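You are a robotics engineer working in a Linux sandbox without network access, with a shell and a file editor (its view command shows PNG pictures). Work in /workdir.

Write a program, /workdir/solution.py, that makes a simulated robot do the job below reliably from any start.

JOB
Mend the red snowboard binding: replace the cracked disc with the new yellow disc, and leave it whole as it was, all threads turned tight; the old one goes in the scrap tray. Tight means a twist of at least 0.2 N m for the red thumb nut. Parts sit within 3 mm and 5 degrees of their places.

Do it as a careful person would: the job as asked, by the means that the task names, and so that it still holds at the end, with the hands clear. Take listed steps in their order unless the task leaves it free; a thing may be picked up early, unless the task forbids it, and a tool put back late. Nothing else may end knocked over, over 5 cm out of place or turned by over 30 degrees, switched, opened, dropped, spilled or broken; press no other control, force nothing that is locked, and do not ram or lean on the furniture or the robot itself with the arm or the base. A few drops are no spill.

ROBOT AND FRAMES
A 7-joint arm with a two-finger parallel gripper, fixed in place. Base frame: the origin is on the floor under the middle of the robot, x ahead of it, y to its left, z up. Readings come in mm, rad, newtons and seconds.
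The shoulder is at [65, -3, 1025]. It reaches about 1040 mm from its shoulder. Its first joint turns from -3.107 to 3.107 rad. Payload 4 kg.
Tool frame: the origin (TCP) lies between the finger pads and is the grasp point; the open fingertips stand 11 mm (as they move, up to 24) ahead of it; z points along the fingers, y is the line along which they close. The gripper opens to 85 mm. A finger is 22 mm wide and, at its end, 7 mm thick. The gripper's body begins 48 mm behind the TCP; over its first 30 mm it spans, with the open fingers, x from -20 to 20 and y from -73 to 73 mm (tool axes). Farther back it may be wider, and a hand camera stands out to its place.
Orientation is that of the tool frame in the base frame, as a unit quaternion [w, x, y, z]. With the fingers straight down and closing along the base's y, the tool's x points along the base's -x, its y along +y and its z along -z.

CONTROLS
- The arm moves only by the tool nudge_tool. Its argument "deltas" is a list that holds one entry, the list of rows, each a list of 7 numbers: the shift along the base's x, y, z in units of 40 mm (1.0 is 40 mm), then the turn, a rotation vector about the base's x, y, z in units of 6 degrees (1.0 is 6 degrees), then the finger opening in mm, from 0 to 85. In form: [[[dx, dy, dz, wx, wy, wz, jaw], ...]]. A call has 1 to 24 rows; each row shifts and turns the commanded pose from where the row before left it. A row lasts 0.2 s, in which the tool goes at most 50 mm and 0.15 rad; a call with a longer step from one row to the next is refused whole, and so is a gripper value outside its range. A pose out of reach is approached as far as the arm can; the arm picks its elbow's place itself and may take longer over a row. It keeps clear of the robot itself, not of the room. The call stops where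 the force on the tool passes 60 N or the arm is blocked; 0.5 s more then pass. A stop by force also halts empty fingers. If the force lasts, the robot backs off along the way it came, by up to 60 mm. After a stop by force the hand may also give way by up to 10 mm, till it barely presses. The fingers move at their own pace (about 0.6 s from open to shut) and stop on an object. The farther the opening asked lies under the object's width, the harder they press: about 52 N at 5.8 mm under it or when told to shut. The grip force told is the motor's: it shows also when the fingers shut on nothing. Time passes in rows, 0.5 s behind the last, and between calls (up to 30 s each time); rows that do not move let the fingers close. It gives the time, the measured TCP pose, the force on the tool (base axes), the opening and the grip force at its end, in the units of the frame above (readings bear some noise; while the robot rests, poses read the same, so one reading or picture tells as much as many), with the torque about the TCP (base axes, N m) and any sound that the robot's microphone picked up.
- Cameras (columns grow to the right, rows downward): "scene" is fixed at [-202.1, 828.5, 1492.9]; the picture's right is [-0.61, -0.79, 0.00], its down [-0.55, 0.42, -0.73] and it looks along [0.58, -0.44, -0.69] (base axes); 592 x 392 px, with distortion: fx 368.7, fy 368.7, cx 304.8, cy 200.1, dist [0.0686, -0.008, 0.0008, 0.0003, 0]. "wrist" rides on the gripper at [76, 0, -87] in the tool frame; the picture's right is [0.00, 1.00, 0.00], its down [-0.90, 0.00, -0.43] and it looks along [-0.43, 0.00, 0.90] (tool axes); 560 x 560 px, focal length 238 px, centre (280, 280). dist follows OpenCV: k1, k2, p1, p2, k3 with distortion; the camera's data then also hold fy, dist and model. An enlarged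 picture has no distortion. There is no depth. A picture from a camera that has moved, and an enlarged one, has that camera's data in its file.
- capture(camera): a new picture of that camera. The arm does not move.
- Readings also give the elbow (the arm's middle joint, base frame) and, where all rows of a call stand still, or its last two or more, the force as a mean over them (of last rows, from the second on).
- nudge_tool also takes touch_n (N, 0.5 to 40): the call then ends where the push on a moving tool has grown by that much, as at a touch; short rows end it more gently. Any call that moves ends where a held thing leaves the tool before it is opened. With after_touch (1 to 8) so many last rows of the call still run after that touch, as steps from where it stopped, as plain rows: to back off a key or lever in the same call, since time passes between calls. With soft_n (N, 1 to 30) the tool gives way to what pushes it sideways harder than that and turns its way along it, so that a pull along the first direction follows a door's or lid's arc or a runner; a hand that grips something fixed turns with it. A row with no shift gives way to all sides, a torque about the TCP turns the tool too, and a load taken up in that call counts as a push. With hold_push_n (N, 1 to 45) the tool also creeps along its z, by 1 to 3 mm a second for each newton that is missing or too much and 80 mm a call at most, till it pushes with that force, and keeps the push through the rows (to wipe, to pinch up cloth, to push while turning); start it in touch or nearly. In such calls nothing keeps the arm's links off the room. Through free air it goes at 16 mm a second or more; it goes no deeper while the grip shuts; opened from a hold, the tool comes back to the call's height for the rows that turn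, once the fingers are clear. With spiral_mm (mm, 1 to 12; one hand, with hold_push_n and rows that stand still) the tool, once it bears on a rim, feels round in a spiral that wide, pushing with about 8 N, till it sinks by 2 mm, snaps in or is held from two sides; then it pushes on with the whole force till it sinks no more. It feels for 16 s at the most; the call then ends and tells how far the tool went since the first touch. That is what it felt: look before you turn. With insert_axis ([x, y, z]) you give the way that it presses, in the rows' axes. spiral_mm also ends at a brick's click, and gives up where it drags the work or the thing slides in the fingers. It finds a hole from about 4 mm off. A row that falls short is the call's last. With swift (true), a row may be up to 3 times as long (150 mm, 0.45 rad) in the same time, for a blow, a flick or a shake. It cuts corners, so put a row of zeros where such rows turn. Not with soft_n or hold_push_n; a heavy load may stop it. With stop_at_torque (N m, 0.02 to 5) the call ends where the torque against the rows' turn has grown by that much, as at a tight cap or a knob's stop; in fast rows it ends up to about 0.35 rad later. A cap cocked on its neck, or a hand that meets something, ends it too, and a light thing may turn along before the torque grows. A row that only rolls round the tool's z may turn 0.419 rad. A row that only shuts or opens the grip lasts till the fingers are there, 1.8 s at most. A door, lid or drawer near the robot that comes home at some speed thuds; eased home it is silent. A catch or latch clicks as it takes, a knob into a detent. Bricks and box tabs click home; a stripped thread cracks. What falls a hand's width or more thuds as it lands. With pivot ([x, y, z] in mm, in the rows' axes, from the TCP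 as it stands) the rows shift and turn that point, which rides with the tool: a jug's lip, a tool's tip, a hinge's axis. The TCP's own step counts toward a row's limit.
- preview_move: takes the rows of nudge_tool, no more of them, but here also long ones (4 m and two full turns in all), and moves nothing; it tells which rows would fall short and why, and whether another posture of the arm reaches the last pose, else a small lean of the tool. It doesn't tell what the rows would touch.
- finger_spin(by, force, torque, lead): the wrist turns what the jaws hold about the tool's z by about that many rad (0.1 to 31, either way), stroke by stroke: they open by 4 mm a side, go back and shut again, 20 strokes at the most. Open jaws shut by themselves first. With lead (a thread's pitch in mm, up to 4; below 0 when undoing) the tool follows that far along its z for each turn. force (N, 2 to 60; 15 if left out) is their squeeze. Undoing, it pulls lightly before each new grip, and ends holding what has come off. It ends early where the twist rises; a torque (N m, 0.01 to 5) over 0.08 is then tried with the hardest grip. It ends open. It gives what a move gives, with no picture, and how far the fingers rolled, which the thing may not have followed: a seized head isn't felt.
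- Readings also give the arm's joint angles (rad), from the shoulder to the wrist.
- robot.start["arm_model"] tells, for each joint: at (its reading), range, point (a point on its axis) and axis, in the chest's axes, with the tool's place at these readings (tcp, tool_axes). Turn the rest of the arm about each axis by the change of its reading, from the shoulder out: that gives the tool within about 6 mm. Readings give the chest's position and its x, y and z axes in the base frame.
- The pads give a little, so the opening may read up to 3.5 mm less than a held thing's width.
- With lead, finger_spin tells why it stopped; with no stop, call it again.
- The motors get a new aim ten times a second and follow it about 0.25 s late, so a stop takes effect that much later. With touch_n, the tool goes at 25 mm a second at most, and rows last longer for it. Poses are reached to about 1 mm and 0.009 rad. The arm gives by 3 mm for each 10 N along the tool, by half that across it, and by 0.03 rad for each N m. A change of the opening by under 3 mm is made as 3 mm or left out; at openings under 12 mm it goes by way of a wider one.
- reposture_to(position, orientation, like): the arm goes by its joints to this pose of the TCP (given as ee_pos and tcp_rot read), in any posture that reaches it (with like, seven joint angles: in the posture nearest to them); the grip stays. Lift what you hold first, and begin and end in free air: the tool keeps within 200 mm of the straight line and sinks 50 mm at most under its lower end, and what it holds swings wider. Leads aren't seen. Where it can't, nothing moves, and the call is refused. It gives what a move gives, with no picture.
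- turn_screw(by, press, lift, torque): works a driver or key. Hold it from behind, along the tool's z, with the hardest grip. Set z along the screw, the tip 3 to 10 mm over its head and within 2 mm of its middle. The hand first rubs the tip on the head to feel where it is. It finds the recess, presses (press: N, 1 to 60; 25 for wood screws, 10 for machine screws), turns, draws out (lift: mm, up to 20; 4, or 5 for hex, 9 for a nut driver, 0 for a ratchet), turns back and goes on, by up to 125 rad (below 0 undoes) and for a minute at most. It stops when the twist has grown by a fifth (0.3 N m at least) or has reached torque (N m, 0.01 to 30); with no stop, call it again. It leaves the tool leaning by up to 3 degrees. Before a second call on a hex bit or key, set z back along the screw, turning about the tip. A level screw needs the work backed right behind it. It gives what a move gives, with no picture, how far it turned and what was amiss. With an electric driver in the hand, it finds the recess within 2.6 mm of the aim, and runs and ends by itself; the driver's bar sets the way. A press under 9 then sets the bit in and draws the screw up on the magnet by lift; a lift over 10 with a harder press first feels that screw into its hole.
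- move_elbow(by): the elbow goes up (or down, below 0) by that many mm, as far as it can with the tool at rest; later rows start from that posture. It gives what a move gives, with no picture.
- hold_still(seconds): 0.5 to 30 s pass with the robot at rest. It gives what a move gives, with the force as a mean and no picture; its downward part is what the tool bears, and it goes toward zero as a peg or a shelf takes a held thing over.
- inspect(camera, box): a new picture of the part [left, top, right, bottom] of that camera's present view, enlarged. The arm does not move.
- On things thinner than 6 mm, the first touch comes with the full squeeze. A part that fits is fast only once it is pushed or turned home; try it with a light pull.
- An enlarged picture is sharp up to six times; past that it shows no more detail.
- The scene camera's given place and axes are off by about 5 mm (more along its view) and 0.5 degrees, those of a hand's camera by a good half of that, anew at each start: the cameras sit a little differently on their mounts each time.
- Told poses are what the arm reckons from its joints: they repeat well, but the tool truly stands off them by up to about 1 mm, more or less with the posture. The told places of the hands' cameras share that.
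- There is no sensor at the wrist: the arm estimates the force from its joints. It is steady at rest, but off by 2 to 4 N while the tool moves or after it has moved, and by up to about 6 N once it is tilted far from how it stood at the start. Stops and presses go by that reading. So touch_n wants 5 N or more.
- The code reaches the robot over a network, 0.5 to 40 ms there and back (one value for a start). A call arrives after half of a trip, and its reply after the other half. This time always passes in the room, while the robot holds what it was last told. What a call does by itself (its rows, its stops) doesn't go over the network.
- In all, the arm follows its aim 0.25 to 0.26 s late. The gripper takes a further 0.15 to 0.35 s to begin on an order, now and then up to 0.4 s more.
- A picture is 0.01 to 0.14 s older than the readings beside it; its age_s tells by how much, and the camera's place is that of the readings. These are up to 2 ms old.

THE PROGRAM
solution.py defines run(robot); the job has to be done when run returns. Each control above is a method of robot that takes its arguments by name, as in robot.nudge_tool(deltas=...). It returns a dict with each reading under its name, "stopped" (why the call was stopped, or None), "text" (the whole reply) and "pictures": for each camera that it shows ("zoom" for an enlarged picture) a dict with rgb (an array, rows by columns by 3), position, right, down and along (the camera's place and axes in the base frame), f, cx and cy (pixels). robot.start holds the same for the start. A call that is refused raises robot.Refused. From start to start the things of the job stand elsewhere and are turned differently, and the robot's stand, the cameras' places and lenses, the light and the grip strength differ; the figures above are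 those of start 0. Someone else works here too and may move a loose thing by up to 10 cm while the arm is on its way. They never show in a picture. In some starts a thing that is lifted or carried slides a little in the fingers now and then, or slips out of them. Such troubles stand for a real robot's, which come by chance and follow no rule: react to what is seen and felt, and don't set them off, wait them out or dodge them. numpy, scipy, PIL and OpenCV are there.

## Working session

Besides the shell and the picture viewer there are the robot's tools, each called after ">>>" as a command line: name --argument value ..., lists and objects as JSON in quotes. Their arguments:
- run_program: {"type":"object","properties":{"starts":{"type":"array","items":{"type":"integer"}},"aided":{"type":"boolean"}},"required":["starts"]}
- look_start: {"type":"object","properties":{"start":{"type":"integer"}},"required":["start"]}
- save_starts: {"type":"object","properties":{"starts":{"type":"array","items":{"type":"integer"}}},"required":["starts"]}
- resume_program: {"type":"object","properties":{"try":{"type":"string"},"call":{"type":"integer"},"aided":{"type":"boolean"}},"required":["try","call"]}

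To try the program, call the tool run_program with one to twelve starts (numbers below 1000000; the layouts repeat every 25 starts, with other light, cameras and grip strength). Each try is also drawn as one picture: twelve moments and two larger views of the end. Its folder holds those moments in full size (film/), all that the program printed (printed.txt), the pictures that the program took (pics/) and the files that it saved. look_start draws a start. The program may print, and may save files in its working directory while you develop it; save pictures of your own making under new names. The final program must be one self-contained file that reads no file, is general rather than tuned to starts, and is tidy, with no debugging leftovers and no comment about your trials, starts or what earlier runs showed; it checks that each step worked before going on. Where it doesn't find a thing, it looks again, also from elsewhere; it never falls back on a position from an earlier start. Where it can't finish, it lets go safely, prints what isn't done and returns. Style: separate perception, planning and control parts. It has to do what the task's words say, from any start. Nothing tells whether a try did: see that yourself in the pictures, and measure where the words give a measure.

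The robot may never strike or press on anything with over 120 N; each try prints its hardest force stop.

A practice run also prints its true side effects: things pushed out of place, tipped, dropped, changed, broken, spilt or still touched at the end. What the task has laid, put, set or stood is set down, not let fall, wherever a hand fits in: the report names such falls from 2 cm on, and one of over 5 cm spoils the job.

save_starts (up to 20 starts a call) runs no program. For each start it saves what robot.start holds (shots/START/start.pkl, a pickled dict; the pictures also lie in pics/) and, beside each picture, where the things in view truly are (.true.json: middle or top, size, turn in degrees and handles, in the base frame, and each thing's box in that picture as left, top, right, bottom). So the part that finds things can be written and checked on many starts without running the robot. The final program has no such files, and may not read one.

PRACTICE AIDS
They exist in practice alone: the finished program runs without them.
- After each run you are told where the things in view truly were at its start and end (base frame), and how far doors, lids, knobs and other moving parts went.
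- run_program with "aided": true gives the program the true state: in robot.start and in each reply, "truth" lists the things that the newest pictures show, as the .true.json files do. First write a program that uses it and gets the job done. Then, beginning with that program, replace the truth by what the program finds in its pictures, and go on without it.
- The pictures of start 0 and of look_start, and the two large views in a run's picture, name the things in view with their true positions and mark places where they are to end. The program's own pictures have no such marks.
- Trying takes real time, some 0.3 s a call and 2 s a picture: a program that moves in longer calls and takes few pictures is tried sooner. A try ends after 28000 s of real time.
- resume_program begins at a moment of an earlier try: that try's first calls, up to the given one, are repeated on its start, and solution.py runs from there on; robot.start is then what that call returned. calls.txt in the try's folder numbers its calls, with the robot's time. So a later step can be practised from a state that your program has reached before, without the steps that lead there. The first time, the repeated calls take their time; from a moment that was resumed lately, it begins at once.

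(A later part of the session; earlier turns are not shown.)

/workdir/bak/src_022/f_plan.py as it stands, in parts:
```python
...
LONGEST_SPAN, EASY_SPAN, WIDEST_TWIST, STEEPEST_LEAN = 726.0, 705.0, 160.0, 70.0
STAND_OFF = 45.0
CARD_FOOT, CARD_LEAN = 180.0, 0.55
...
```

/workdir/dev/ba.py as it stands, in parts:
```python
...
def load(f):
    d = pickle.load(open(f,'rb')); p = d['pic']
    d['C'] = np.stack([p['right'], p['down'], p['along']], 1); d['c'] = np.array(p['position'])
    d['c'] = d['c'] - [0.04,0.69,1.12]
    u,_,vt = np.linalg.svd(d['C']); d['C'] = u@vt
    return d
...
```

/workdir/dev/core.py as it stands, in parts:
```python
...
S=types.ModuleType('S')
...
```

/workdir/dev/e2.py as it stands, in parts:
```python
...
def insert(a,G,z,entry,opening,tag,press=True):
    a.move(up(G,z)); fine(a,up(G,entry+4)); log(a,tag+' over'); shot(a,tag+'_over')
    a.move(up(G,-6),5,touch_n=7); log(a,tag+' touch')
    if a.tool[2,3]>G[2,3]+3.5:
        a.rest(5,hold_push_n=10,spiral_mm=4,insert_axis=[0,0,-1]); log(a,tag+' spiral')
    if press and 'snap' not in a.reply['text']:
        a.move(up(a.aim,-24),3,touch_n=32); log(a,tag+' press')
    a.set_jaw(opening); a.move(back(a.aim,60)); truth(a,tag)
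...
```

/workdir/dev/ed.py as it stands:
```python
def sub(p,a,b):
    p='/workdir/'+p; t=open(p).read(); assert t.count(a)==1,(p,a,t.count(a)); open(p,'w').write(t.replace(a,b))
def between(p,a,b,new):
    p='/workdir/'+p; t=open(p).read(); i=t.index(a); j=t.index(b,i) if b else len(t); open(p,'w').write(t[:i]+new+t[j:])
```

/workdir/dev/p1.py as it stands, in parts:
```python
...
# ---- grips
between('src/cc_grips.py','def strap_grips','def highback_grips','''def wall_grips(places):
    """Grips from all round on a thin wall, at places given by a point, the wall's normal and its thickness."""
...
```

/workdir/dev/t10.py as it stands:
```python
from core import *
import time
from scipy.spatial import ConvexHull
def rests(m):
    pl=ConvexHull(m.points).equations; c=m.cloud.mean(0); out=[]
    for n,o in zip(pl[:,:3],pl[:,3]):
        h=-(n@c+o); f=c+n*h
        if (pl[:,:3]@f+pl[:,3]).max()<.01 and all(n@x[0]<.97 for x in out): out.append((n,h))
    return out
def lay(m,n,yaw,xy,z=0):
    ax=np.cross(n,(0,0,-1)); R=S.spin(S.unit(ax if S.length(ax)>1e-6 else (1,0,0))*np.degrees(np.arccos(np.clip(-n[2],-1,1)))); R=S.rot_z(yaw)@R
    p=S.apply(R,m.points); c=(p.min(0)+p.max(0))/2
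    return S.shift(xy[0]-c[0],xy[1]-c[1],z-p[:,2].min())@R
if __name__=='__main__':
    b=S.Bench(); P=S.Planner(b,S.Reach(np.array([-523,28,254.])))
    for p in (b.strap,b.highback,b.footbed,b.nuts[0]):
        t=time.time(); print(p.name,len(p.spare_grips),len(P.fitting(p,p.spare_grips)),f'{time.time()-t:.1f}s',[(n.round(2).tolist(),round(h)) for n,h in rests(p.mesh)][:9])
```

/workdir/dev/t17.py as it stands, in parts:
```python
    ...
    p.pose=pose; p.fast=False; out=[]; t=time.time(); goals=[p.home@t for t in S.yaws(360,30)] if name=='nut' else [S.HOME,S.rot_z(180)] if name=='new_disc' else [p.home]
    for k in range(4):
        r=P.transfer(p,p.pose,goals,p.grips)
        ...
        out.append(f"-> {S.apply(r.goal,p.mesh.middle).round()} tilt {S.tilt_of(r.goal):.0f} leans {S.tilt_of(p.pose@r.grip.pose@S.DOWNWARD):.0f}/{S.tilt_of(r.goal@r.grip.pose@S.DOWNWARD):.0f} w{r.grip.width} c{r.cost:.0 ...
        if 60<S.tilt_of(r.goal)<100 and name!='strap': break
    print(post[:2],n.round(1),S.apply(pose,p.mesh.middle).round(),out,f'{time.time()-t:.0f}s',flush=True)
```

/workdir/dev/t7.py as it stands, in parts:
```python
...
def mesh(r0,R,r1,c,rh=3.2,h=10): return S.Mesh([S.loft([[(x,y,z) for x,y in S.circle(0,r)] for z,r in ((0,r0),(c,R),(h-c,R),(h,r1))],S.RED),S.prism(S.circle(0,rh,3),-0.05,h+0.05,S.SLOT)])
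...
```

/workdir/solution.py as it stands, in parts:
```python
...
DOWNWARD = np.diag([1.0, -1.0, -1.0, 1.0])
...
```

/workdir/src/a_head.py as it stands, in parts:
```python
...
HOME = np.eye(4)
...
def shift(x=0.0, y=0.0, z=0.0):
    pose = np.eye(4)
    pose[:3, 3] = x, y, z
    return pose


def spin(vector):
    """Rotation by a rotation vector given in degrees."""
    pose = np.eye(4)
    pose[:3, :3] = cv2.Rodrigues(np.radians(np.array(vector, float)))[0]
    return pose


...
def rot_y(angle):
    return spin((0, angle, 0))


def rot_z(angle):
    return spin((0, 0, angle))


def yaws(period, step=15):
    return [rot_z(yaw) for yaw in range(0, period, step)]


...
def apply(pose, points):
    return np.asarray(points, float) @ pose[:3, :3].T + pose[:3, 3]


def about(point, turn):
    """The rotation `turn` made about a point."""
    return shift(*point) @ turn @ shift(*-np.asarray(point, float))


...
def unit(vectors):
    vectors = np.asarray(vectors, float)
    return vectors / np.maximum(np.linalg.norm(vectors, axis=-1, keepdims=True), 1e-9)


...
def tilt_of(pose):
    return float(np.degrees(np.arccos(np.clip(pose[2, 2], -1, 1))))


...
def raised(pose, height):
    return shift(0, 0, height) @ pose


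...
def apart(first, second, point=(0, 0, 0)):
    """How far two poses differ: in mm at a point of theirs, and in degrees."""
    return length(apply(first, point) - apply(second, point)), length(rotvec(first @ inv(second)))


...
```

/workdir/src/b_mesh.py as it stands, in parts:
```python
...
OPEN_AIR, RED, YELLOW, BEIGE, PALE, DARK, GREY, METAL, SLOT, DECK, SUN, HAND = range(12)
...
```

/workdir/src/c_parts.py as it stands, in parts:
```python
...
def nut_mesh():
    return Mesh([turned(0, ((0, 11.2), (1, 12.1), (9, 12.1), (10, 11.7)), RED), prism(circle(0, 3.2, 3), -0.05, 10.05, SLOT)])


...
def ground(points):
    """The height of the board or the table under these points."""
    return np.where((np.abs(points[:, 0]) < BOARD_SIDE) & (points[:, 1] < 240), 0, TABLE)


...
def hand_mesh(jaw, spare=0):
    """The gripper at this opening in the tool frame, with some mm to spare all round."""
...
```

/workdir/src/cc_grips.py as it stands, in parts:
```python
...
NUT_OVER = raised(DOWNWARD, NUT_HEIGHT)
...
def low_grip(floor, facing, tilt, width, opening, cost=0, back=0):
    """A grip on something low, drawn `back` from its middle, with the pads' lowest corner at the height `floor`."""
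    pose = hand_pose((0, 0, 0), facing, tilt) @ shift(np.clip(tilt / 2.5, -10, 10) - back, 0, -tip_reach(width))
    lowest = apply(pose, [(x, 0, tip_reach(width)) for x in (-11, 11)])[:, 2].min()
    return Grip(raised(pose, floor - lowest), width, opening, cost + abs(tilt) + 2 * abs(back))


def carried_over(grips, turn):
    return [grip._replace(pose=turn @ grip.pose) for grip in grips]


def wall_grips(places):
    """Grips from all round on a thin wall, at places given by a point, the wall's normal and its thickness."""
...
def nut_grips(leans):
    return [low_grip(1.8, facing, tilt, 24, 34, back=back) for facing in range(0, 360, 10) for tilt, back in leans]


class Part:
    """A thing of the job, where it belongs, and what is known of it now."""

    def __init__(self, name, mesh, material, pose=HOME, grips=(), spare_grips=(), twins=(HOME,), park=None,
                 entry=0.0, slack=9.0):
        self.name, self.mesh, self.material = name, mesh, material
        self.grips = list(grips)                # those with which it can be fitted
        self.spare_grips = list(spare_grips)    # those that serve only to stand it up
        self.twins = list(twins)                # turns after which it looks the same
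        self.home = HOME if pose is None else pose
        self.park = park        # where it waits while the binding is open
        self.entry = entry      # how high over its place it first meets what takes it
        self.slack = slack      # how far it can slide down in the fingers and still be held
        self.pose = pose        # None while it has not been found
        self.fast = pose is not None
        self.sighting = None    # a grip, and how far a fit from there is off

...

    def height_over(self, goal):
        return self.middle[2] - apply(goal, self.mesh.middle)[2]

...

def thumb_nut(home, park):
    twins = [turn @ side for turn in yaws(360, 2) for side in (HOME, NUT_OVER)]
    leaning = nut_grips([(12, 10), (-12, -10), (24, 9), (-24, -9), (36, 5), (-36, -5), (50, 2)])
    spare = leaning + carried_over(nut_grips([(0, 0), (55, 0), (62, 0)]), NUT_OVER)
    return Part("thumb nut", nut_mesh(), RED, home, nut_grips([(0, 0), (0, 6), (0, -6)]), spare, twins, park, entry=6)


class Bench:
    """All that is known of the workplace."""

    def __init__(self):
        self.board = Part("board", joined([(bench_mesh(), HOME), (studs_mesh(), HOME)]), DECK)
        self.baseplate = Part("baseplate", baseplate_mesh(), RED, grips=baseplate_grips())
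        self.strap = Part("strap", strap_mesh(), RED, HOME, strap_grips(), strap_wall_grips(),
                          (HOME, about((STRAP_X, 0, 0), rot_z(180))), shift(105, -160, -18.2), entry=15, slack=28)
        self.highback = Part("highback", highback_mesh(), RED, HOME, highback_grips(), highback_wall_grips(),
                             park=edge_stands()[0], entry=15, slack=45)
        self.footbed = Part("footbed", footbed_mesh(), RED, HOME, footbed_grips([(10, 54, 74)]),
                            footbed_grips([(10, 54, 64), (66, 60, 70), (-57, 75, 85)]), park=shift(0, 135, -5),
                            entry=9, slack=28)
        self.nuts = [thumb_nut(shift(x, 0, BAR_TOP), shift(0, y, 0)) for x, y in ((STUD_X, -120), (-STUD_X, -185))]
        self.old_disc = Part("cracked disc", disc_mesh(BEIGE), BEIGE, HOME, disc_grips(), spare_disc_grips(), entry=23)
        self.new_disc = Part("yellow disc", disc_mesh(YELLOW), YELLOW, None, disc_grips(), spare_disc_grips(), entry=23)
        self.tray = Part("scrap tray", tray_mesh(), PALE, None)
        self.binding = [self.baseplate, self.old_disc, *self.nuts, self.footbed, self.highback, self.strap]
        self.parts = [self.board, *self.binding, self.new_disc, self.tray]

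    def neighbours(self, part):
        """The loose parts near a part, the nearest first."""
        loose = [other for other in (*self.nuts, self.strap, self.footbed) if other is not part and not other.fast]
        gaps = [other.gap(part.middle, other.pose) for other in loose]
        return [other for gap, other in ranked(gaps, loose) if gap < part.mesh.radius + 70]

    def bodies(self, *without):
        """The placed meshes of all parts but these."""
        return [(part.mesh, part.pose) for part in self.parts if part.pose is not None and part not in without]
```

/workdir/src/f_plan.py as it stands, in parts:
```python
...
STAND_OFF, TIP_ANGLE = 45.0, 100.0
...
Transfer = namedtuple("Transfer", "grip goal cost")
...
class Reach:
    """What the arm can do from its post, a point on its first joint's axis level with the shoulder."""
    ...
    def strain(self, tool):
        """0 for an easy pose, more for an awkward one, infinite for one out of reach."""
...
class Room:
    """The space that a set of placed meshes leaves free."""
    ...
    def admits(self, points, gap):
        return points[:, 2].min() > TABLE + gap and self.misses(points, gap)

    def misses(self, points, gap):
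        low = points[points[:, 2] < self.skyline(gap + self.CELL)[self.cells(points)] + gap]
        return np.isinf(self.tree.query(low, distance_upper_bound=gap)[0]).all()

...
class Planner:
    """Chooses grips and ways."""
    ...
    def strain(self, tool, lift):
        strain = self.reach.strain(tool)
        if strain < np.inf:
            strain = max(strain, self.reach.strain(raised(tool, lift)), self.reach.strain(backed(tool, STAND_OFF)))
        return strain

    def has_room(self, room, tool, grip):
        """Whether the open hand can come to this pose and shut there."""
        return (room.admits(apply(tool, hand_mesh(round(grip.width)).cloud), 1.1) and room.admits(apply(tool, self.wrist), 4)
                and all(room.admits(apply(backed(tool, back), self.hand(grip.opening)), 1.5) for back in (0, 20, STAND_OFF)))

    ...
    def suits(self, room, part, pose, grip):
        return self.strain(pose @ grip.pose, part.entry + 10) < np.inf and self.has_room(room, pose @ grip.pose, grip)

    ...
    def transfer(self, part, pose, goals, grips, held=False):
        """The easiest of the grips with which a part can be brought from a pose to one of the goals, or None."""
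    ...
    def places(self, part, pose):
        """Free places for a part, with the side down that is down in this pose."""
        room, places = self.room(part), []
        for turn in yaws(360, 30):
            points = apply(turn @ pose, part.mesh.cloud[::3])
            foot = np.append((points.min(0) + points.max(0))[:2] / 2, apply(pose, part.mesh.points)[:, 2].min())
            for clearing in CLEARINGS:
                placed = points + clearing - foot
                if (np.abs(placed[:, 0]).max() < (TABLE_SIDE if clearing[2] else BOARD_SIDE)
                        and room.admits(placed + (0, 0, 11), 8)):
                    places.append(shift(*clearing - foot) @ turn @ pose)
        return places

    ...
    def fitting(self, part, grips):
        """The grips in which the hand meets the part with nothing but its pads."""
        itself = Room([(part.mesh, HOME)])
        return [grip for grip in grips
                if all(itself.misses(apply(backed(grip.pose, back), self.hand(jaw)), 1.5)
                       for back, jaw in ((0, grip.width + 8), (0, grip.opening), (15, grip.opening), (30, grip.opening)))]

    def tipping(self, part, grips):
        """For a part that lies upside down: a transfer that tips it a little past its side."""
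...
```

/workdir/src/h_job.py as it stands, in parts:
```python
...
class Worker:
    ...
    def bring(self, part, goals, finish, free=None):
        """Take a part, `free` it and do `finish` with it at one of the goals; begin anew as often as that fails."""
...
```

```bash
cd /workdir/dev; python3 - <<'E'
from ed import *
between('src/f_plan.py','    def tipping(self','', '''    def tipping(self, part, pose, grips):
        """For a part that lies upside down in this pose: a transfer that tips it over where it is, or None."""
        room, middle = self.room(part), apply(pose, part.mesh.middle)
        for grip in grips:
            tool = pose @ grip.pose
            if abs(tool[2, 1]) < 0.2 and tilt_of(tool @ DOWNWARD) > 30 and self.suits(room, part, pose, grip):
                tipped = about(middle, spin(part.tip_angle * tool[:3, 1] * np.sign(tool[2, 0]))) @ pose
                tipped = raised(tipped, part.bottom(pose) - part.bottom(tipped))
                if self.suits(room, part, tipped, grip) and room.admits(apply(raised(tipped, 6), part.mesh.cloud), 4):
                    return Transfer(grip, tipped, grip.cost)
        return None

    def stopover(self, part, goals):
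        """For a part that lies awkwardly: a transfer that stands it up, or else one that lays it more handily."""
        room, grips = self.room(part), part.grips + self.fitting(part, part.spare_grips)
        stands = [pose for pose in self.stands(part) if self.transfer(part, pose, goals, part.grips)]
        righting = [grip for grip in grips if any(self.suits(room, part, pose, grip) for pose in stands)]

        def improvement(pose):
            return (self.transfer(part, pose, stands, righting)
                    or (self.tipping(part, pose, grips) if tilt_of(pose) > 115 else None))

        places = [pose for pose in self.places(part, part.pose) if apart(pose, part.pose, part.mesh.middle) > (30, 0)]
        return (improvement(part.pose) or self.transfer(part, part.pose, list(filter(improvement, places)), grips)
                or self.transfer(part, part.pose, places, grips))
''')
E
grep -n "TIP_ANGLE" ../src/*.py
```

```text
../src/f_plan.py:5:STAND_OFF, TIP_ANGLE = 45.0, 100.0
```

```bash
cd /workdir/dev; python3 - <<'E'
from ed import *
between('src/f_plan.py','    def tipping(self','', '''    def tipping(self, part, pose, grips):
        """For a part that lies upside down in this pose: a transfer that tips it over where it is, or None."""
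        room, middle = self.room(part), apply(pose, part.mesh.middle)
        for grip in grips:
            tool = pose @ grip.pose
            if abs(tool[2, 1]) < 0.2 and tilt_of(tool @ DOWNWARD) > 30 and self.suits(room, part, pose, grip):
                tipped = about(middle, spin(-part.tip_angle * np.sign(tool[2, 0]) * tool[:3, 1])) @ pose
                tipped = raised(tipped, part.bottom(pose) - part.bottom(tipped))
                if self.suits(room, part, tipped, grip) and room.admits(apply(raised(tipped, 7), part.mesh.cloud), 4):
                    return Transfer(grip, tipped, grip.cost)
        return None

    def stopover(self, part, goals):
        """For a part that lies awkwardly: a transfer that stands it up, or else one that lays it more handily."""
        room, grips = self.room(part), part.grips + self.fitting(part, part.spare_grips)
        stands = [pose for pose in self.stands(part) if self.transfer(part, pose, goals, part.grips)]
        righting = [grip for grip in grips if any(self.suits(room, part, pose, grip) for pose in stands)]

        def improvement(pose):
            transfer = self.transfer(part, pose, stands, righting)
            return transfer or (self.tipping(part, pose, grips) if tilt_of(pose) > 115 else None)

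        places = self.places(part, part.pose)
        elsewhere = [pose for pose in places if apart(pose, part.pose, part.mesh.middle)[0] > 30]
        return (improvement(part.pose) or self.transfer(part, part.pose, list(filter(improvement, places)), grips)
                or self.transfer(part, part.pose, elsewhere, grips))
''')
sub('src/f_plan.py','STAND_OFF, TIP_ANGLE = 45.0, 100.0','STAND_OFF = 45.0')
sub('src/f_plan.py','apply(pose, part.mesh.points)[:, 2].min())\n            for clearing','part.bottom(pose))\n            for clearing')
sub('src/cc_grips.py','entry=0.0, slack=9.0):','entry=0.0, slack=9.0, tip_angle=100.0):')
sub('src/cc_grips.py','''        self.pose = pose        # None''','''        self.tip_angle = tip_angle      # how far it must be tipped from upside down not to fall back
        self.pose = pose        # None''')
sub('src/cc_grips.py','''    def height_over(self, goal):''','''    def bottom(self, pose):
        return apply(pose, self.mesh.points)[:, 2].min()

    def height_over(self, goal):''')
sub('src/cc_grips.py','spare, twins, park, entry=6)','spare, twins, park,\n                entry=6, tip_angle=80)')
sub('src/cc_grips.py','nut_grips([(0, 0), (55, 0), (62, 0)]), NUT_OVER)','nut_grips([(0, 0), (48, 0), (56, 0), (-32, 0)]), NUT_OVER)')
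E
sed -i "s/if 60<S.tilt_of(r.goal)<100 and name!='strap': break/if 60<S.tilt_of(r.goal)<110 and name=='new_disc': break\n        if 60<S.tilt_of(r.goal)<110 and name=='nut': m=S.apply(r.goal,p.mesh.middle); p.pose=S.about(m,S.spin(10*S.unit(np.cross(r.goal[:3,2],(0,0,1)))))@r.goal/; s/range(4)/range(6)/" t17.py
(timeout 550 python3 t17.py 1 nut 8 > /tmp/a.txt 2>&1 &  timeout 500 python3 t17.py 1 new_disc 8 > /tmp/b.txt 2>&1; wait); cat /tmp/a.txt /tmp/b.txt
```

```text
[-523.   28.] [ 0. -0.  1.] [   1. -104.    5.] ['-> [  -0. -160.    5.] tilt 180 leans 0/0 w24 c1', '-> [ -15. -200.    5.] tilt 180 leans 0/0 w24 c1', '-> [  -0. -160.    5.] tilt 180 leans 0/0 w24 c1', '-> [ -15. -200.    5.] tilt 180 leans 0/0 w24 c1', '-> [  -0. -160.    5.] tilt 180 leans 0/0 w24 c1', '-> [ -15. -200.    5.] tilt 180 leans 0/0 w24 c1'] 247s
[-622  -72] [ 0. -0.  1.] [  36. -162.    5.] ['NONE'] 26s
[-455  -80] [ 0. -0.  1.] [  26. -153.    5.] ['NONE'] 33s
[-572 -122] [ 0. -0.  1.] [ -38. -122.    5.] ['-> [-132.   20.  -27.] tilt 180 leans 32/32 w24 c38', '-> [ -15. -120.    5.] tilt 180 leans 0/0 w24 c4', '-> [   0. -160.    5.] tilt 180 leans 0/0 w24 c1', '-> [ -15. -200.    5.] tilt 180 leans 0/0 w24 c1', '-> [   0. -160.    5.] tilt 180 leans 0/0 w24 c1', '-> [ -15. -200.    5.] tilt 180 leans 0/0 w24 c1'] 173s
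[-523.   28.] [0. 0. 1.] [ 47. 376. -24.] ['-> [110. 335. -24.] tilt 180 leans 0/0 w76 c3', 'NONE'] 7s
[-622  -72] [0. 0. 1.] [139. 325. -24.] ['NONE'] 3s
[-455  -80] [0. 0. 1.] [114. 333. -24.] ['NONE'] 4s
[-572 -122] [0. 0. 1.] [ 35. 311. -24.] ['NONE'] 3s
[-523.   28.] [0. 0. 1.] [142. 358. -24.] ['-> [110. 335. -24.] tilt 180 leans 25/25 w76 c26', 'NONE'] 7s
[-622  -72] [0. 0. 1.] [ 48. 309. -24.] ['NONE'] 3s
[-455  -80] [0. 0. 1.] [103. 349. -24.] ['NONE'] 3s
[-572 -122] [0. 0. 1.] [ 65. 321. -24.] ['-> [110. 335. -24.] tilt 180 leans 25/25 w76 c27', 'NONE'] 6s
```

```bash
cd /workdir/dev; cat > /tmp/q.py <<'E'
import sys; sys.path.insert(0,'/workdir/dev')
from t10 import *
post=np.array([-523,28,254.])
b=S.Bench(); P=S.Planner(b,S.Reach(post)); p=b.nuts[0]
b.new_disc.pose=S.HOME; b.tray.pose=S.shift(-70,400,-32)@S.rot_z(90)
for q in (b.strap,b.highback,b.footbed): q.pose=q.park; q.fast=False
room=P.room(p)
for xy in ((110,335,-32),(-80,-120,0),(-80,100,0),(80,100,0),(132,20,-32),(-140,20,-32),(0,200,1)):
  pose=S.shift(*xy)@S.NUT_OVER
  for tilt in (-32,40,48,56):
    G=S.carried_over(S.nut_grips([(tilt,0)]),S.NUT_OVER); s=['','']
    for g in G:
        tool=pose@g.pose; middle=S.apply(pose,p.mesh.middle)
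        t=S.about(middle, S.spin(-80 * np.sign(tool[2, 0]) * tool[:3, 1])) @ pose; t=S.raised(t,p.bottom(pose)-p.bottom(t))
        for k,q in enumerate((pose,t)): s[k]+='#' if P.suits(room,p,q,g) else 'r' if P.has_room(room,q@g.pose,g) else 's' if P.strain(q@g.pose,16)<99 else '.'
    print(xy,tilt,*s, round(S.tilt_of(t@g.pose@S.DOWNWARD)), (S.apply(t@g.pose,S.hand_mesh(24).cloud)[:,2].min()-xy[2]).round(1),(S.apply(t@g.pose,P.wrist)[:,2].min()-xy[2]).round(1))
E
python3 /tmp/q.py
```

```text
(110, 335, -32) -32 rrrrrrrrrrrr######ss..sssssss#rrrrrr sssssssssss....................sssss 48 -3.5 40.5
(110, 335, -32) 40 ssssss##ssssrrrrrrrrrrrrrrrrrr#####s .............sssssss..ssssssss...... 40 -1.4 15.2
(110, 335, -32) 48 sssssssssss..rrrrrrrrrrrrrrrrrr####s ............ssssssss..ssssssss...... 32 1.0 35.5
(110, 335, -32) 56 sssssssssss..rrrrrrrrrrrrrrrrrr####s rrrrrrrrrrrr######ss...#####s#rrrrrr 24 3.6 55.4
(-80, -120, 0) -32 ssssssssssss###...ssssssssssssssssss ..ssssssssss.........ssssssssss..... 48 -3.5 40.5
(-80, -120, 0) 40 .sssssssssssss.....sssssssssss##.... .sssssssssssss......ssssssssssss.... 40 -1.4 15.2
(-80, -120, 0) 48 ..ssssssssss.........sssssssss#rr... ssssssssssssss#...ssssssssssssssssss 32 1.0 35.5
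(-80, -120, 0) 56 ..sssssssss...........ssssssss#rr... ssssssssssss###...ssssssssssssssssss 24 3.6 55.4
(-80, 100, 0) -32 ssssssssssssssssss...sssssssssssssss .....ssssssssss.........ssssssssss.. 48 -3.5 40.5
(-80, 100, 0) 40 .....ssssssssssss.....ssssssssssss.. ...sssssssssssss.......sssssssssssss 40 -1.4 15.2
(-80, 100, 0) 48 .....s#sssssssss.......sssssssssss.. sssssssssssssssss...r.##ssssssssssss 32 1.0 35.5
(-80, 100, 0) 56 .....#ssssssss...........sssssssss.. ssssssssssssssssss..r#####ssssssssss 24 3.6 55.4
(80, 100, 0) -32 .......sssssssssss..sssssssssss..... sssssssssss................sssssssss 48 -3.5 40.5
(80, 100, 0) 40 ssssssssssss..............ssssssssss ........ssssssssss..ssssssssss...... 40 -1.4 15.2
(80, 100, 0) 48 ssssssssssss...............sssssssss ........ssssssssss..sssssssssss.r... 32 1.0 35.5
(80, 100, 0) 56 sssssssssss..r.............sssssssss ......ssssssssssss...sssssssss##rr.. 24 3.6 55.4
(132, 20, -32) -32 rrrrr...sssssssss...sssssssss..rrrrr ssssssssss.................sssssssss 48 -3.5 40.5
(132, 20, -32) 40 ssssssssss..rrrrrrrrrrrr...sssssssss .........ssssssss...ssssssss........ 40 -1.4 15.2
(132, 20, -32) 48 ssssssssss..rrrrrrrrrrrr...sssssssss ........sssssssss...sssssssss....... 32 1.0 35.5
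(132, 20, -32) 56 sssssssss...rrrrrrrrrrrr...sssssssss rrrrrrr.sssssssss...sssssssssrrrrrrr 24 3.6 55.4
(-140, 20, -32) -32 ssssssssssss##rrrrrrrrr###ssssssssss .....ssssssssss.......ssssssssss.... 48 -3.5 40.5
(-140, 20, -32) 40 rrrrr###sssssss......sssssssss##rrrr ssssssssssssss.........sssssssssssss 40 -1.4 15.2
(-140, 20, -32) 48 rrrrr###sssssss......sssssssss##rrrr ssssssssssssss.........sssssssssssss 32 1.0 35.5
(-140, 20, -32) 56 rrrrr###sssssss.......ssssssss##rrrr sssssssssss####rrrrrrr#####sssssssss 24 3.6 55.4
(0, 200, 1) -32 ......sssssssssssss...sssssssssssss. s...ssssssssss.............sssssssss 48 -3.5 40.5
(0, 200, 1) 40 sssssssssssssss...........ssssssssss ........sssssssssss..ssssssssssss... 40 -1.4 15.2
(0, 200, 1) 48 ss.sssssssssss.............sssssssss ......sssssssssssss...ssssssssssss.. 32 1.0 35.5
(0, 200, 1) 56 ....sssssssss..............sssssssss sssssssssssssssssss...ssssssssssssss 24 3.6 55.4
```

```bash
cd /workdir/dev; python3 - <<'E'
from ed import *
between('src/f_plan.py','    def tipping(self','', '''    def toward(self, part, goals, grips):
        """A transfer to one of the goals, or else to a place from which there is one, or None."""
        room = self.room(part)
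        useful = [grip for grip in grips if any(self.suits(room, part, goal, grip) for goal in goals)]
        return self.transfer(part, part.pose, goals, useful) or self.transfer(part, part.pose, [
            pose for pose in self.places(part, part.pose) if self.transfer(part, pose, goals, useful)], grips)

    def stopover(self, part, goals):
        """For a part that lies awkwardly: a transfer that stands it up, tips it over or lays it elsewhere."""
        grips = part.grips + self.fitting(part, part.spare_grips)
        stands = [pose for pose in self.stands(part) if self.transfer(part, pose, goals, part.grips)]
        transfer = self.toward(part, stands, grips)
        if transfer is None and tilt_of(part.pose) > 115:
            tipped = [raised(pose, 4) for sign in (1, -1) for pose in self.places(part, rot_y(sign * part.tipping_tilt))]
            transfer = self.toward(part, tipped, grips)
        elsewhere = [pose for pose in self.places(part, part.pose) if apart(pose, part.pose, part.mesh.middle)[0] > 30]
        return transfer or self.transfer(part, part.pose, elsewhere, grips)
''')
sub('src/cc_grips.py','tip_angle=100.0','tipping_tilt=80.0')
sub('src/cc_grips.py','self.tip_angle = tip_angle      # how far it must be tipped from upside down not to fall back','self.tipping_tilt = tipping_tilt    # a tilt from which it no longer falls upside down')
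sub('src/cc_grips.py','tip_angle=80','tipping_tilt=100')
sub('src/cc_grips.py','(0, 0), (48, 0), (56, 0), (-32, 0)','(0, 0), (42, 0), (50, 0), (58, 0)')
sub('src/cc_grips.py','''    def bottom(self, pose):
        return apply(pose, self.mesh.points)[:, 2].min()

''','')
sub('src/f_plan.py','part.bottom(pose))\n            for clearing','apply(pose, part.mesh.points)[:, 2].min())\n            for clearing')
E
sed -i "s/@r.goal$/@S.raised(r.goal,-4)/" t17.py; grep -n "nut'" t17.py | tail -1
(timeout 550 python3 t17.py 1 nut 8 > /tmp/a.txt 2>&1 &  timeout 500 python3 t17.py 1 new_disc 8 > /tmp/b.txt 2>&1; wait); cat /tmp/a.txt /tmp/b.txt
```

```text
29:        if 60<S.tilt_of(r.goal)<110 and name=='nut': m=S.apply(r.goal,p.mesh.middle); p.pose=S.about(m,S.spin(10*S.unit(np.cross(r.goal[:3,2],(0,0,1)))))@S.raised(r.goal,-4)
[-523.   28.] [ 0. -0.  1.] [   1. -104.    5.] ['-> [ -15. -120.    5.] tilt 180 leans 0/0 w24 c1', '-> [ -15. -120.   17.] tilt 100 leans 42/38 w24 c45', 'NONE'] 68s
[-622  -72] [ 0. -0.  1.] [  36. -162.    5.] ['NONE'] 23s
[-455  -80] [ 0. -0.  1.] [  26. -153.    5.] ['NONE'] 24s
[-572 -122] [ 0. -0.  1.] [ -38. -122.    5.] ['-> [-132.   20.  -27.] tilt 180 leans 42/42 w24 c49', '-> [-132.   20.  -15.] tilt 100 leans 58/29 w24 c60', 'NONE'] 97s
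[-523.   28.] [ 0. -0.  1.] [ -14. -119.    5.] ['-> [ -15. -120.    5.] tilt 180 leans 0/0 w24 c1', '-> [ -15. -120.   17.] tilt 100 leans 42/38 w24 c45', 'NONE'] 75s
[-622  -72] [ 0. -0.  1.] [  -4. -178.    5.] ['-> [-132.   20.  -27.] tilt 180 leans 0/0 w24 c5', '-> [-132.   20.  -15.] tilt 100 leans 58/29 w24 c60', 'NONE'] 56s
[-455  -80] [ 0. -0.  1.] [ -24. -166.    5.] ['NONE'] 29s
[-572 -122] [ 0. -0.  1.] [ -18. -146.    5.] ['-> [-132.   20.  -27.] tilt 180 leans 0/0 w24 c4', '-> [-132.   20.  -15.] tilt 100 leans 50/31 w24 c53', 'NONE'] 100s
[-523.   28.] [0. 0. 1.] [ 47. 376. -24.] ['-> [110. 335. -24.] tilt 180 leans 0/0 w76 c4', '-> [112. 334.  16.] tilt 80 leans 55/49 w76 c59'] 8s
[-622  -72] [0. 0. 1.] [139. 325. -24.] ['NONE'] 3s
[-455  -80] [0. 0. 1.] [114. 333. -24.] ['-> [110. 335. -24.] tilt 180 leans 0/0 w76 c3', '-> [112. 334.  16.] tilt 80 leans 55/45 w76 c59'] 8s
[-572 -122] [0. 0. 1.] [ 35. 311. -24.] ['NONE'] 3s
[-523.   28.] [0. 0. 1.] [142. 358. -24.] ['-> [112. 334.  16.] tilt 80 leans 55/45 w76 c58'] 2s
[-622  -72] [0. 0. 1.] [ 48. 309. -24.] ['NONE'] 3s
[-455  -80] [0. 0. 1.] [103. 349. -24.] ['-> [113. 334.  16.] tilt 80 leans 55/45 w76 c59'] 2s
[-572 -122] [0. 0. 1.] [ 65. 321. -24.] ['-> [110. 335. -24.] tilt 180 leans 25/25 w76 c27', 'NONE'] 4s
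```

```bash
cd /workdir; for f in runs/0{17,18,19,20,21,22}_start*/log.txt; do awk -v f=$f '/ bring /{p=$3" "$4} /INJECT/{inj=1} /EXC in/&&/Slipped/{print f,p,(inj?"INJ":"nat"),substr($0,1,130); inj=0; want=1} /found/&&want{print "     ",substr($0,1,150); want=0}' $f; done 2>/dev/null | sed 's/  */ /g' | grep -A1 "nut\|disc" | cut -c1-170 | head -80
```

```text
runs/019_start0/log.txt yellow disc nat [431] EXC in travel Slipped() p=[177.2 -3.9 55.5] l=[ 1. -9.] f=5 F=[-0. -1. 2.] w=29.2
 [444] found [191.4 -18.2 -31.8][ 0.1 -0.2 -73.7] TRUTH-err [0.6 0.3 0.7] dyaw 0.4 tilt 0.2/0
runs/020_start5/log.txt cracked disc nat [400] EXC in lift Slipped() p=[-0.1 -0. 60.4] l=[ -0. -10.] f=0 F=[-1. -1. 0.] w=0.0
 [413] found [ 0.5 -0.1 0.5][ 0. -0.3 0.4] TRUTH-err [ 0.7 -0.4 -0.2] dyaw -0.9 tilt 0.3/0
runs/020_start60/log.txt thumb nut nat [634] EXC in travel Slipped() p=[-10.2 -87.7 78.3] l=[-0. 0.] f=85 F=[ 0. 1. -0.] w=0.0
 [649] found [ -9. -103.5 -0.1][-0.1 -0.1 75. ] TRUTH-err [ 0.6 -0.9 -0.9] dyaw -16.6 tilt 0.1/0
runs/020_start62/log.txt thumb nut nat [482] EXC in travel Slipped() p=[ 6.5 -114.4 72.1] l=[ 0. -0.] f=5 F=[-1. 1. -1.] w=0.0
 [496] found [ 6.5 -114.6 0.6][ 0. -0.1 42.1] TRUTH-err [ 0.2 -0.1 0.2] dyaw 27.0 tilt 0.1/0
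--
runs/022_start0/log.txt cracked disc nat [698] EXC in travel Slipped() p=[-23.7 128.7 76. ] l=[-0. -0.] f=10 F=[-1. -2. 0.] w=0.0
 [712] found [-14.1 81. 32.1][ -2.9 -5.5 -174.5] TRUTH-err [ 0.1 -0.4 0.6] dyaw 0.6 tilt 4.1/5
runs/022_start0/log.txt yellow disc nat [771] EXC in travel Slipped() p=[155.3 -1. 55.3] l=[-0. -8.] f=-6 F=[ 0. -1. 0.] w=0.0
 [786] found [182.7 -1.4 -32. ][ 0.1 0.1 101.3] TRUTH-err [1.1 0.2 0.7] dyaw 0.5 tilt 0.1/0
--
runs/022_start3/log.txt thumb nut INJ [540] EXC in start_thread Slipped() p=[ 20.3 -26.8 69.3] l=[ 0. -1.] f=131 F=[ 0. 0. -1.] w=37.5
 [560] found [ 18.3 -19.4 14.6][ 17.2 -35.6 127.1] TRUTH-err [-0. -0.1 -0.8] dyaw -18.3 tilt 31.6/149
runs/022_start37/log.txt cracked disc nat [414] EXC in lift Slipped() p=[-0.5 -0. 55.3] l=[-0. -0.] f=-0 F=[ 1. -1. 1.] w=0.0
 [428] found [0.5 0.1 0.8][ -0.3 0.2 180. ] TRUTH-err [-0.1 0.6 0.2] dyaw 0.7 tilt 0.2/0
--
runs/022_start7/log.txt yellow disc nat [630] EXC in travel Slipped() p=[174.8 118.4 66.4] l=[ 4. -30.] f=6 F=[ 0. -1. -1.] w=0.0
 [650] found [176.5 154. -31.2][-0.2 0.2 3.3] TRUTH-err [ 0.6 -0.3 1.1] dyaw -0.9 tilt 0.3/0
--
runs/022_start9/log.txt yellow disc INJ [581] EXC in seat Slipped() p=[23.1 39.5 78.3] l=[ 3. -18.] f=9 F=[1. 0. 1.] w=43.5
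 [594] found [55.7 99.7 44. ][ 19.8 -178.1 5.5] TRUTH-err [-0.4 0. -4.3] dyaw -9.7 tilt 176.4/4
```

```bash
cd /workdir/dev; python3 - <<'E'
from ed import *
between('src/cc_grips.py','def thumb_nut(home','class Bench','''def thumb_nut(home, park):
    twins = [turn @ side for turn in yaws(360, 2) for side in (HOME, NUT_OVER)]
    return Part("thumb nut", nut_mesh(), RED, home, nut_grips([(0, 0), (0, 6), (0, -6)]), spare_nut_grips(), twins, park,
                entry=6, tipping_tilt=100)


''')
sub('src/cc_grips.py','''class Part:''','''def spare_nut_grips():
    leaning = nut_grips([(12, 10), (-12, -10), (24, 9), (-24, -9), (36, 5), (-36, -5), (50, 2), (-50, -2)])
    edgewise = [low_grip(-6, facing, 0, 24, 34) for facing in (0, 180)]
    return (leaning + carried_over(nut_grips([(0, 0), (42, 0), (50, 0), (58, 0)]), NUT_OVER)
            + [grip for turn in yaws(360, 10) for grip in carried_over(edgewise, raised(turn @ rot_y(90), NUT_HEIGHT / 2))])


class Part:''')
E
(timeout 550 python3 t17.py 1 nut 8 > /tmp/a.txt 2>&1 &  timeout 500 python3 t11.py 1 nut 12 > /tmp/b.txt 2>&1; wait); cat /tmp/a.txt /tmp/b.txt
```

```text
[-523.   28.] [ 0. -0.  1.] [   1. -104.    5.] ['-> [ -15. -120.    5.] tilt 180 leans 0/0 w24 c1', '-> [ -15. -120.   17.] tilt 100 leans 42/38 w24 c45', 'NONE'] 103s
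[-622  -72] [ 0. -0.  1.] [  36. -162.    5.] ['NONE'] 32s
[-455  -80] [ 0. -0.  1.] [  26. -153.    5.] ['NONE'] 36s
[-572 -122] [ 0. -0.  1.] [ -38. -122.    5.] ['-> [-132.   20.  -27.] tilt 180 leans 42/42 w24 c49', '-> [-132.   20.  -15.] tilt 100 leans 58/29 w24 c60', '-> [   0. -160.   12.] tilt 90 leans 10/10 w24 c6', 'NONE'] 147s
[-523.   28.] [ 0. -0.  1.] [ -14. -119.    5.] ['-> [ -15. -120.    5.] tilt 180 leans 0/0 w24 c1', '-> [ -15. -120.   17.] tilt 100 leans 42/38 w24 c45', 'NONE'] 104s
[-622  -72] [ 0. -0.  1.] [  -4. -178.    5.] ['-> [-132.   20.  -27.] tilt 180 leans 0/0 w24 c5', '-> [-132.   20.  -15.] tilt 100 leans 58/29 w24 c60', '-> [   0. -160.   12.] tilt 90 leans 10/10 w24 c6', 'NONE'] 112s
[-523.   28.] [-0.  1. -0.] [  36. -162.   12.] ['NONE'] 23s
[-622  -72] [-0.3  1.  -0. ] [  -7. -141.   12.] ['NONE'] 17s
[-455  -80] [-0.3 -1.   0. ] [ -14. -119.   12.] ['NONE'] 28s
[-572 -122] [-0.7 -0.7  0. ] [ -29. -154.   12.] ['NONE'] 26s
[-523.   28.] [1. 0. 0.] [ -18. -146.   12.] ['NONE'] 28s
[-622  -72] [-1.   0.3  0. ] [  18. -141.   12.] ['NONE'] 20s
[-455  -80] [ 0.9  0.5 -0. ] [   1. -180.   12.] ['-> [ -15. -120.   12.] tilt 90 leans 0/0 w24 c2', '-> [  -0. -160.   12.] tilt 90 leans 0/0 w24 c1', '-> [-132.   20.  -20.] tilt 90 leans 10/10 w24 c8', '-> [132.  20. -27.] tilt 0 leans 66/24 w24 c54'] 95s
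[-572 -122] [-1.  -0.3  0. ] [   9. -107.   12.] ['-> [   0. -160.   12.] tilt 90 leans 5/5 w24 c1', '-> [ -15. -120.   12.] tilt 90 leans 5/5 w24 c1', '-> [   0. -160.   12.] tilt 90 leans 5/5 w24 c1', '-> [ -15. -120.   12.] tilt 90 leans 5/5 w24 c1'] 94s
[-523.   28.] [-0.5  0.9  0. ] [ -35. -132.   12.] ['NONE'] 28s
[-622  -72] [-0.7 -0.7  0. ] [ -19. -114.   12.] ['-> [  -0. -160.   12.] tilt 90 leans 5/5 w24 c2', '-> [ -15. -120.   12.] tilt 90 leans 5/5 w24 c1', '-> [  -0. -160.   12.] tilt 90 leans 5/5 w24 c1', '-> [ -15. -120.   12.] tilt 90 leans 5/5 w24 c1'] 95s
[-455  -80] [-0.9  0.5 -0. ] [ -28. -116.   12.] ['NONE'] 28s
```

```bash
cd /workdir/dev; python3 - <<'E'
from ed import *
sub('src/cc_grips.py','tipping_tilt=80.0','tips=((115, 80),)')
sub('src/cc_grips.py','self.tipping_tilt = tipping_tilt    # a tilt from which it no longer falls upside down','self.tips = tips        # tilts beyond which it is tipped to a lesser one, from which it rights itself further')
sub('src/cc_grips.py','tipping_tilt=100','tips=((115, 100), (60, 48))')
sub('src/cc_grips.py','edgewise = [low_grip(-6, facing, 0, 24, 34) for facing in (0, 180)]','edgewise = [low_grip(-6, facing, tilt, 24, 34) for facing in (0, 180) for tilt in (0, 20, -20)]')
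sub('src/cc_grips.py',', (36, 5), (-36, -5), (50, 2), (-50, -2)])',', (36, 5), (-36, -5), (50, 2)])')
between('src/f_plan.py','        transfer = self.toward(part, stands, grips)','        elsewhere =','''        transfer = self.toward(part, stands, grips)
        tilts = [tilt for beyond, tilt in part.tips if tilt_of(part.pose) > beyond]
        if transfer is None and tilts:
            tipped = [raised(pose, 4) for sign in (1, -1) for pose in self.places(part, rot_y(sign * tilts[0]))]
            transfer = self.toward(part, tipped, grips)
''')
E
cat > t17.py <<'E'
# fallen nuts, with make_room
from t10 import *
rng=np.random.default_rng(int(sys.argv[1])); name=sys.argv[2]
class W(S.Job):
    def __init__(s,b,P): s.bench,s.planner,s.log=b,P,[]
    def take(s,part,t): s.load=part; s.log.append(f"{part.name[:3]}:{S.tilt_of(part.pose@t.grip.pose@S.DOWNWARD):.0f}/{S.tilt_of(t.goal@t.grip.pose@S.DOWNWARD):.0f}->{S.apply(t.goal,part.mesh.middle)[:2].round().astype(int)}t{S.tilt_of(t.goal):.0f}"); return True
    def lift(s,p): p.fast=False; return True
    def set_down(s,g):
        p=s.load; t=S.tilt_of(g)
        if 5<t<175:
            to=0 if t<67 or p.name!='thumb nut' else 90 if t<112 else 180; m=S.apply(g,p.mesh.middle)
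            g=S.about(m,S.spin((t-to)*S.unit(np.cross(g[:3,2],(0,0,1)))))@g; g=S.raised(g,S.ground(m[None])[0]-S.apply(g,p.mesh.points)[:,2].min())
        p.pose=g; return True
    def click_home(s,g): s.load.pose=g; s.load.fast=True; return True
for trial in range(int(sys.argv[3])):
    post=np.array([[-523,28,254.],[-622,-72,254],[-455,-80,254],[-572,-122,254]][trial%4])
    b=S.Bench(); P=S.Planner(b,S.Reach(post))
    b.new_disc.pose=S.HOME; b.tray.pose=S.shift(-70,400,-32)@S.rot_z(90); b.old_disc.pose=b.tray.pose@S.shift(0,0,3.5)
    p=b.nuts[0]
    for q in (b.strap,b.highback,b.footbed,*b.nuts): q.pose=q.park; q.fast=False
    n=np.array([0,0,1.] if name=='over' else [1.,0,0])
    room=S.Room(b.bodies(p))
    while True:
        pose=lay(p.mesh,n,rng.uniform(0,360),(rng.uniform(-40,40),rng.uniform(-150,-85)))
        c=S.apply(pose,p.mesh.cloud)
        if room.misses(c[c[:,2]>5],4): break
    p.pose=pose; t=time.time(); w=W(b,P)
    try: w.bring(p,[p.home@t for t in S.yaws(360,30)],w.click_home); ok='ok '
    except S.Trouble as e: ok='BAD'
    print(ok,post[:2],S.apply(pose,p.mesh.middle).round(),*w.log,f'{time.time()-t:.0f}s',flush=True)
E
(timeout 570 python3 t17.py 1 over 8 > /tmp/a.txt 2>&1 &  timeout 570 python3 t17.py 1 side 12 > /tmp/b.txt 2>&1; wait); cat /tmp/a.txt /tmp/b.txt
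```

```text
ok  [-523.   28.] [  36. -141.    5.] str:0/0->[132  20]t0 thu:0/0->[  65 -160]t180 thu:42/38->[   0 -160]t100 thu:20/62->[ -15 -200]t48 thu:0/0->[ 132 -160]t0 thu:0/0->[25  0]t0 179s
ok  [-622  -72] [ -15. -122.    5.] thu:0/0->[-132   20]t180 thu:42/38->[-132   20]t100 thu:22/63->[-132   20]t48 thu:0/0->[25  0]t0 97s
BAD [-455  -80] [  -7. -114.    5.] thu:0/0->[ -15 -120]t180 thu:42/38->[ -15 -120]t100 thu:0/0->[-132   20]t0 str:0/0->[ 132 -160]t0 237s
ok  [-523.   28.] [  36. -141.   12.] thu:20/22->[ -15 -120]t48 thu:0/0->[25  0]t0 63s
BAD [-622  -72] [ -15. -122.   12.] thu:0/0->[-132   20]t0 str:0/0->[-132   20]t0 183s
ok  [-455  -80] [  -7. -114.   12.] thu:10/10->[-132   20]t90 thu:66/24->[ 20 360]t0 thu:0/0->[25  0]t0 40s
ok  [-572 -122] [  20. -115.   12.] thu:22/22->[-132   20]t90 thu:66/24->[-132   20]t0 thu:0/0->[25  0]t0 45s
ok  [-523.   28.] [  23. -130.   12.] str:0/0->[ 132 -160]t0 thu:22/22->[-132   20]t90 thu:66/24->[ -15 -120]t0 thu:0/0->[25  0]t0 81s
```

```bash
cd /workdir/dev; python3 - <<'E'
from ed import *
between('src/cc_grips.py','def spare_nut_grips():','class Part:','''def spare_nut_grips():
    leaning = nut_grips([(12, 10), (-12, -10), (24, 9), (-24, -9), (36, 5), (-36, -5), (50, 2)])
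    inverted = carried_over(nut_grips([(0, 0), (42, 0), (50, 0), (58, 0)]), NUT_OVER)
    on_edge = [low_grip(-6, facing, tilt, 24, 34) for facing in (0, 180) for tilt in (0, 20, -20)]
    radial = [grip for turn in yaws(360, 10) for grip in carried_over(on_edge, raised(turn @ rot_y(90), NUT_HEIGHT / 2))]
    return leaning + inverted + radial + wall_grips([((0, 0, NUT_HEIGHT / 2), (0, 0, 1), NUT_HEIGHT)])


''')
E
(timeout 570 python3 t17.py 1 over 8 > /tmp/a.txt 2>&1 &  timeout 570 python3 t17.py 1 side 12 > /tmp/b.txt 2>&1; wait); cat /tmp/a.txt /tmp/b.txt
```

```text
ok  [-523.   28.] [  36. -141.    5.] str:0/0->[132  20]t0 thu:0/0->[  65 -160]t180 thu:42/38->[   0 -160]t100 thu:20/62->[ -15 -200]t48 thu:0/0->[ 132 -160]t0 thu:0/0->[25  0]t0 147s
ok  [-622  -72] [ -15. -122.    5.] thu:0/0->[-132   20]t180 thu:42/38->[-132   20]t100 thu:4/4->[-132   20]t90 thu:66/24->[-132   20]t0 thu:0/0->[25  0]t0 67s
ok  [-455  -80] [  -7. -114.    5.] thu:0/0->[ -15 -120]t180 thu:42/38->[ -15 -120]t100 thu:4/4->[ -15 -120]t90 thu:20/22->[ -15 -120]t48 thu:0/0->[25  0]t0 179s
ok  [-572 -122] [  20. -115.    5.] thu:0/0->[-132   20]t180 thu:58/29->[-132   20]t100 thu:4/4->[-132   20]t90 thu:66/24->[-132   20]t0 thu:0/0->[25  0]t0 90s
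ok  [-523.   28.] [  36. -141.   12.] thu:20/22->[ -15 -120]t48 thu:0/0->[25  0]t0 49s
BAD [-622  -72] [ -15. -122.   12.] thu:0/0->[-132   20]t0 str:0/0->[-132   20]t0 162s
ok  [-455  -80] [  -7. -114.   12.] thu:10/10->[-132   20]t90 thu:66/24->[ 20 360]t0 thu:0/0->[25  0]t0 30s
ok  [-572 -122] [  20. -115.   12.] thu:22/22->[-132   20]t90 thu:66/24->[-132   20]t0 thu:0/0->[25  0]t0 46s
ok  [-523.   28.] [  23. -130.   12.] str:0/0->[ 132 -160]t0 thu:4/4->[-132   20]t90 thu:66/24->[ -15 -120]t0 thu:0/0->[25  0]t0 77s
BAD [-622  -72] [ -29. -124.   12.] thu:0/0->[-132   20]t0 str:0/0->[-132   20]t0 125s
ok  [-455  -80] [ -19. -101.   12.] thu:0/42->[ -15 -120]t48 thu:0/0->[25  0]t0 40s
```

```bash
cd /workdir; awk 'length>120{print FILENAME":"FNR": "length}' src/*.py | wc -l; awk 'length>120{print FILENAME":"FNR":"length": "$0}' src/*.py; python3 -m pyflakes --version; python3 -m flake8 --version
```

```text
21
src/c_parts.py:70:126:     return Mesh([turned(0, ((0, 11.2), (1, 12.1), (9, 12.1), (10, 11.7)), RED), prism(circle(0, 3.2, 3), -0.05, 10.05, SLOT)])
src/c_parts.py:87:125:     nose = np.array([(0, 0, 98.5), (160, 0, 100), (345, 0, 110), (380, 5, 109), (410, 14, 98), (435, 24, 68), (452, 36, 15)])
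src/c_parts.py:91:128:     solids += [(points - (0, 320, 0), faces, DECK) for mesh in (baseplate_mesh(), footbed_mesh(), highback_mesh(), strap_mesh())
src/c_parts.py:111:121:     links = [(z - 10 + 4 * spare, 8, y + 6, y + 9 + 3 * spare), (z - 28, 14, y + 5, y + 21), (z - 38, 20, y + 4, y + 32),
src/cc_grips.py:83:126:     spigot = [low_grip(0.6 - FLANGE_BOTTOM, facing, tilt, 76, 85) for facing in range(0, 360, 20) for tilt in (0, 25, 45, 55)]
src/cc_grips.py:95:121:     radial = [grip for turn in yaws(360, 10) for grip in carried_over(on_edge, raised(turn @ rot_y(90), NUT_HEIGHT / 2))]
src/cc_grips.py:151:121:     return Part("thumb nut", nut_mesh(), RED, home, nut_grips([(0, 0), (0, 6), (0, -6)]), spare_nut_grips(), twins, park,
src/d_vision.py:298:123:         middle = np.linalg.solve(sum(across) + upright, sum(plane @ view.pose[:3, 3] for plane, view in zip(across, views))
src/f_plan.py:39:122:         slope = np.arcsin(wrist[2] / span) - np.arccos((span ** 2 + FOREARM ** 2 - UPPER_ARM ** 2) / (2 * span * FOREARM))
src/f_plan.py:142:131:         bends = [[shift(across, 0, 0) @ start], [shift(0, along, 0) @ start]] if load and min(abs(across), abs(along)) > 40 else []
src/f_plan.py:159:121:                 if room.safe_height([tool], hand, 20, 20) == -np.inf and np.all(x < CARD_FOOT + CARD_LEAN * (z - TABLE)):
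src/f_plan.py:177:125:         return (room.admits(apply(tool, hand_mesh(round(grip.width)).cloud), 1.1) and room.admits(apply(tool, self.wrist), 4)
src/f_plan.py:178:125:                 and all(room.admits(apply(backed(tool, back), self.hand(grip.opening)), 1.5) for back in (0, 20, STAND_OFF)))
src/f_plan.py:191:125:         return self.has_room(room, goal @ grip.pose, grip) and all(self.reach.strain(corner) < np.inf for corner in self.way(
src/f_plan.py:200:123:             if first + min(ways, default=np.inf) < best.cost - 1 and (held or self.has_room(room, pose @ grip.pose, grip)):
src/f_plan.py:232:122:                        for back, jaw in ((0, grip.width + 8), (0, grip.opening), (15, grip.opening), (30, grip.opening)))]
src/g_arm.py:90:124:             self.aim = goal @ screw(np.append(error[:3, 3], rotvec(error)) * (1 if apart(self.tool, goal)[0] > 2 else 0.75))
src/h_job.py:6:127: FROM_ASIDE = np.array([(sign * side, pitch) for side, pitch in ((55, -20), (55, 15), (100, -20), (25, 25), (10, 35), (10, -30),
src/h_job.py:132:131:                 points = [first_met(view, others, point) for point in spots(view, part.mesh, part.material, others, -10, on_table)]
src/h_job.py:280:123:         transfer = self.planner.transfer(self.load, self.load.pose, goals, [self.grip._replace(pose=self.hold)], held=True)
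src/h_job.py:327:122:         if self.arm.tool[2, 3] > start[2, 3] + rise - 5 and (self.sight_load() or self.arm.heard("pop") or not part.fast):
python3.13: No module named pyflakes
python3.13: No module named flake8
```

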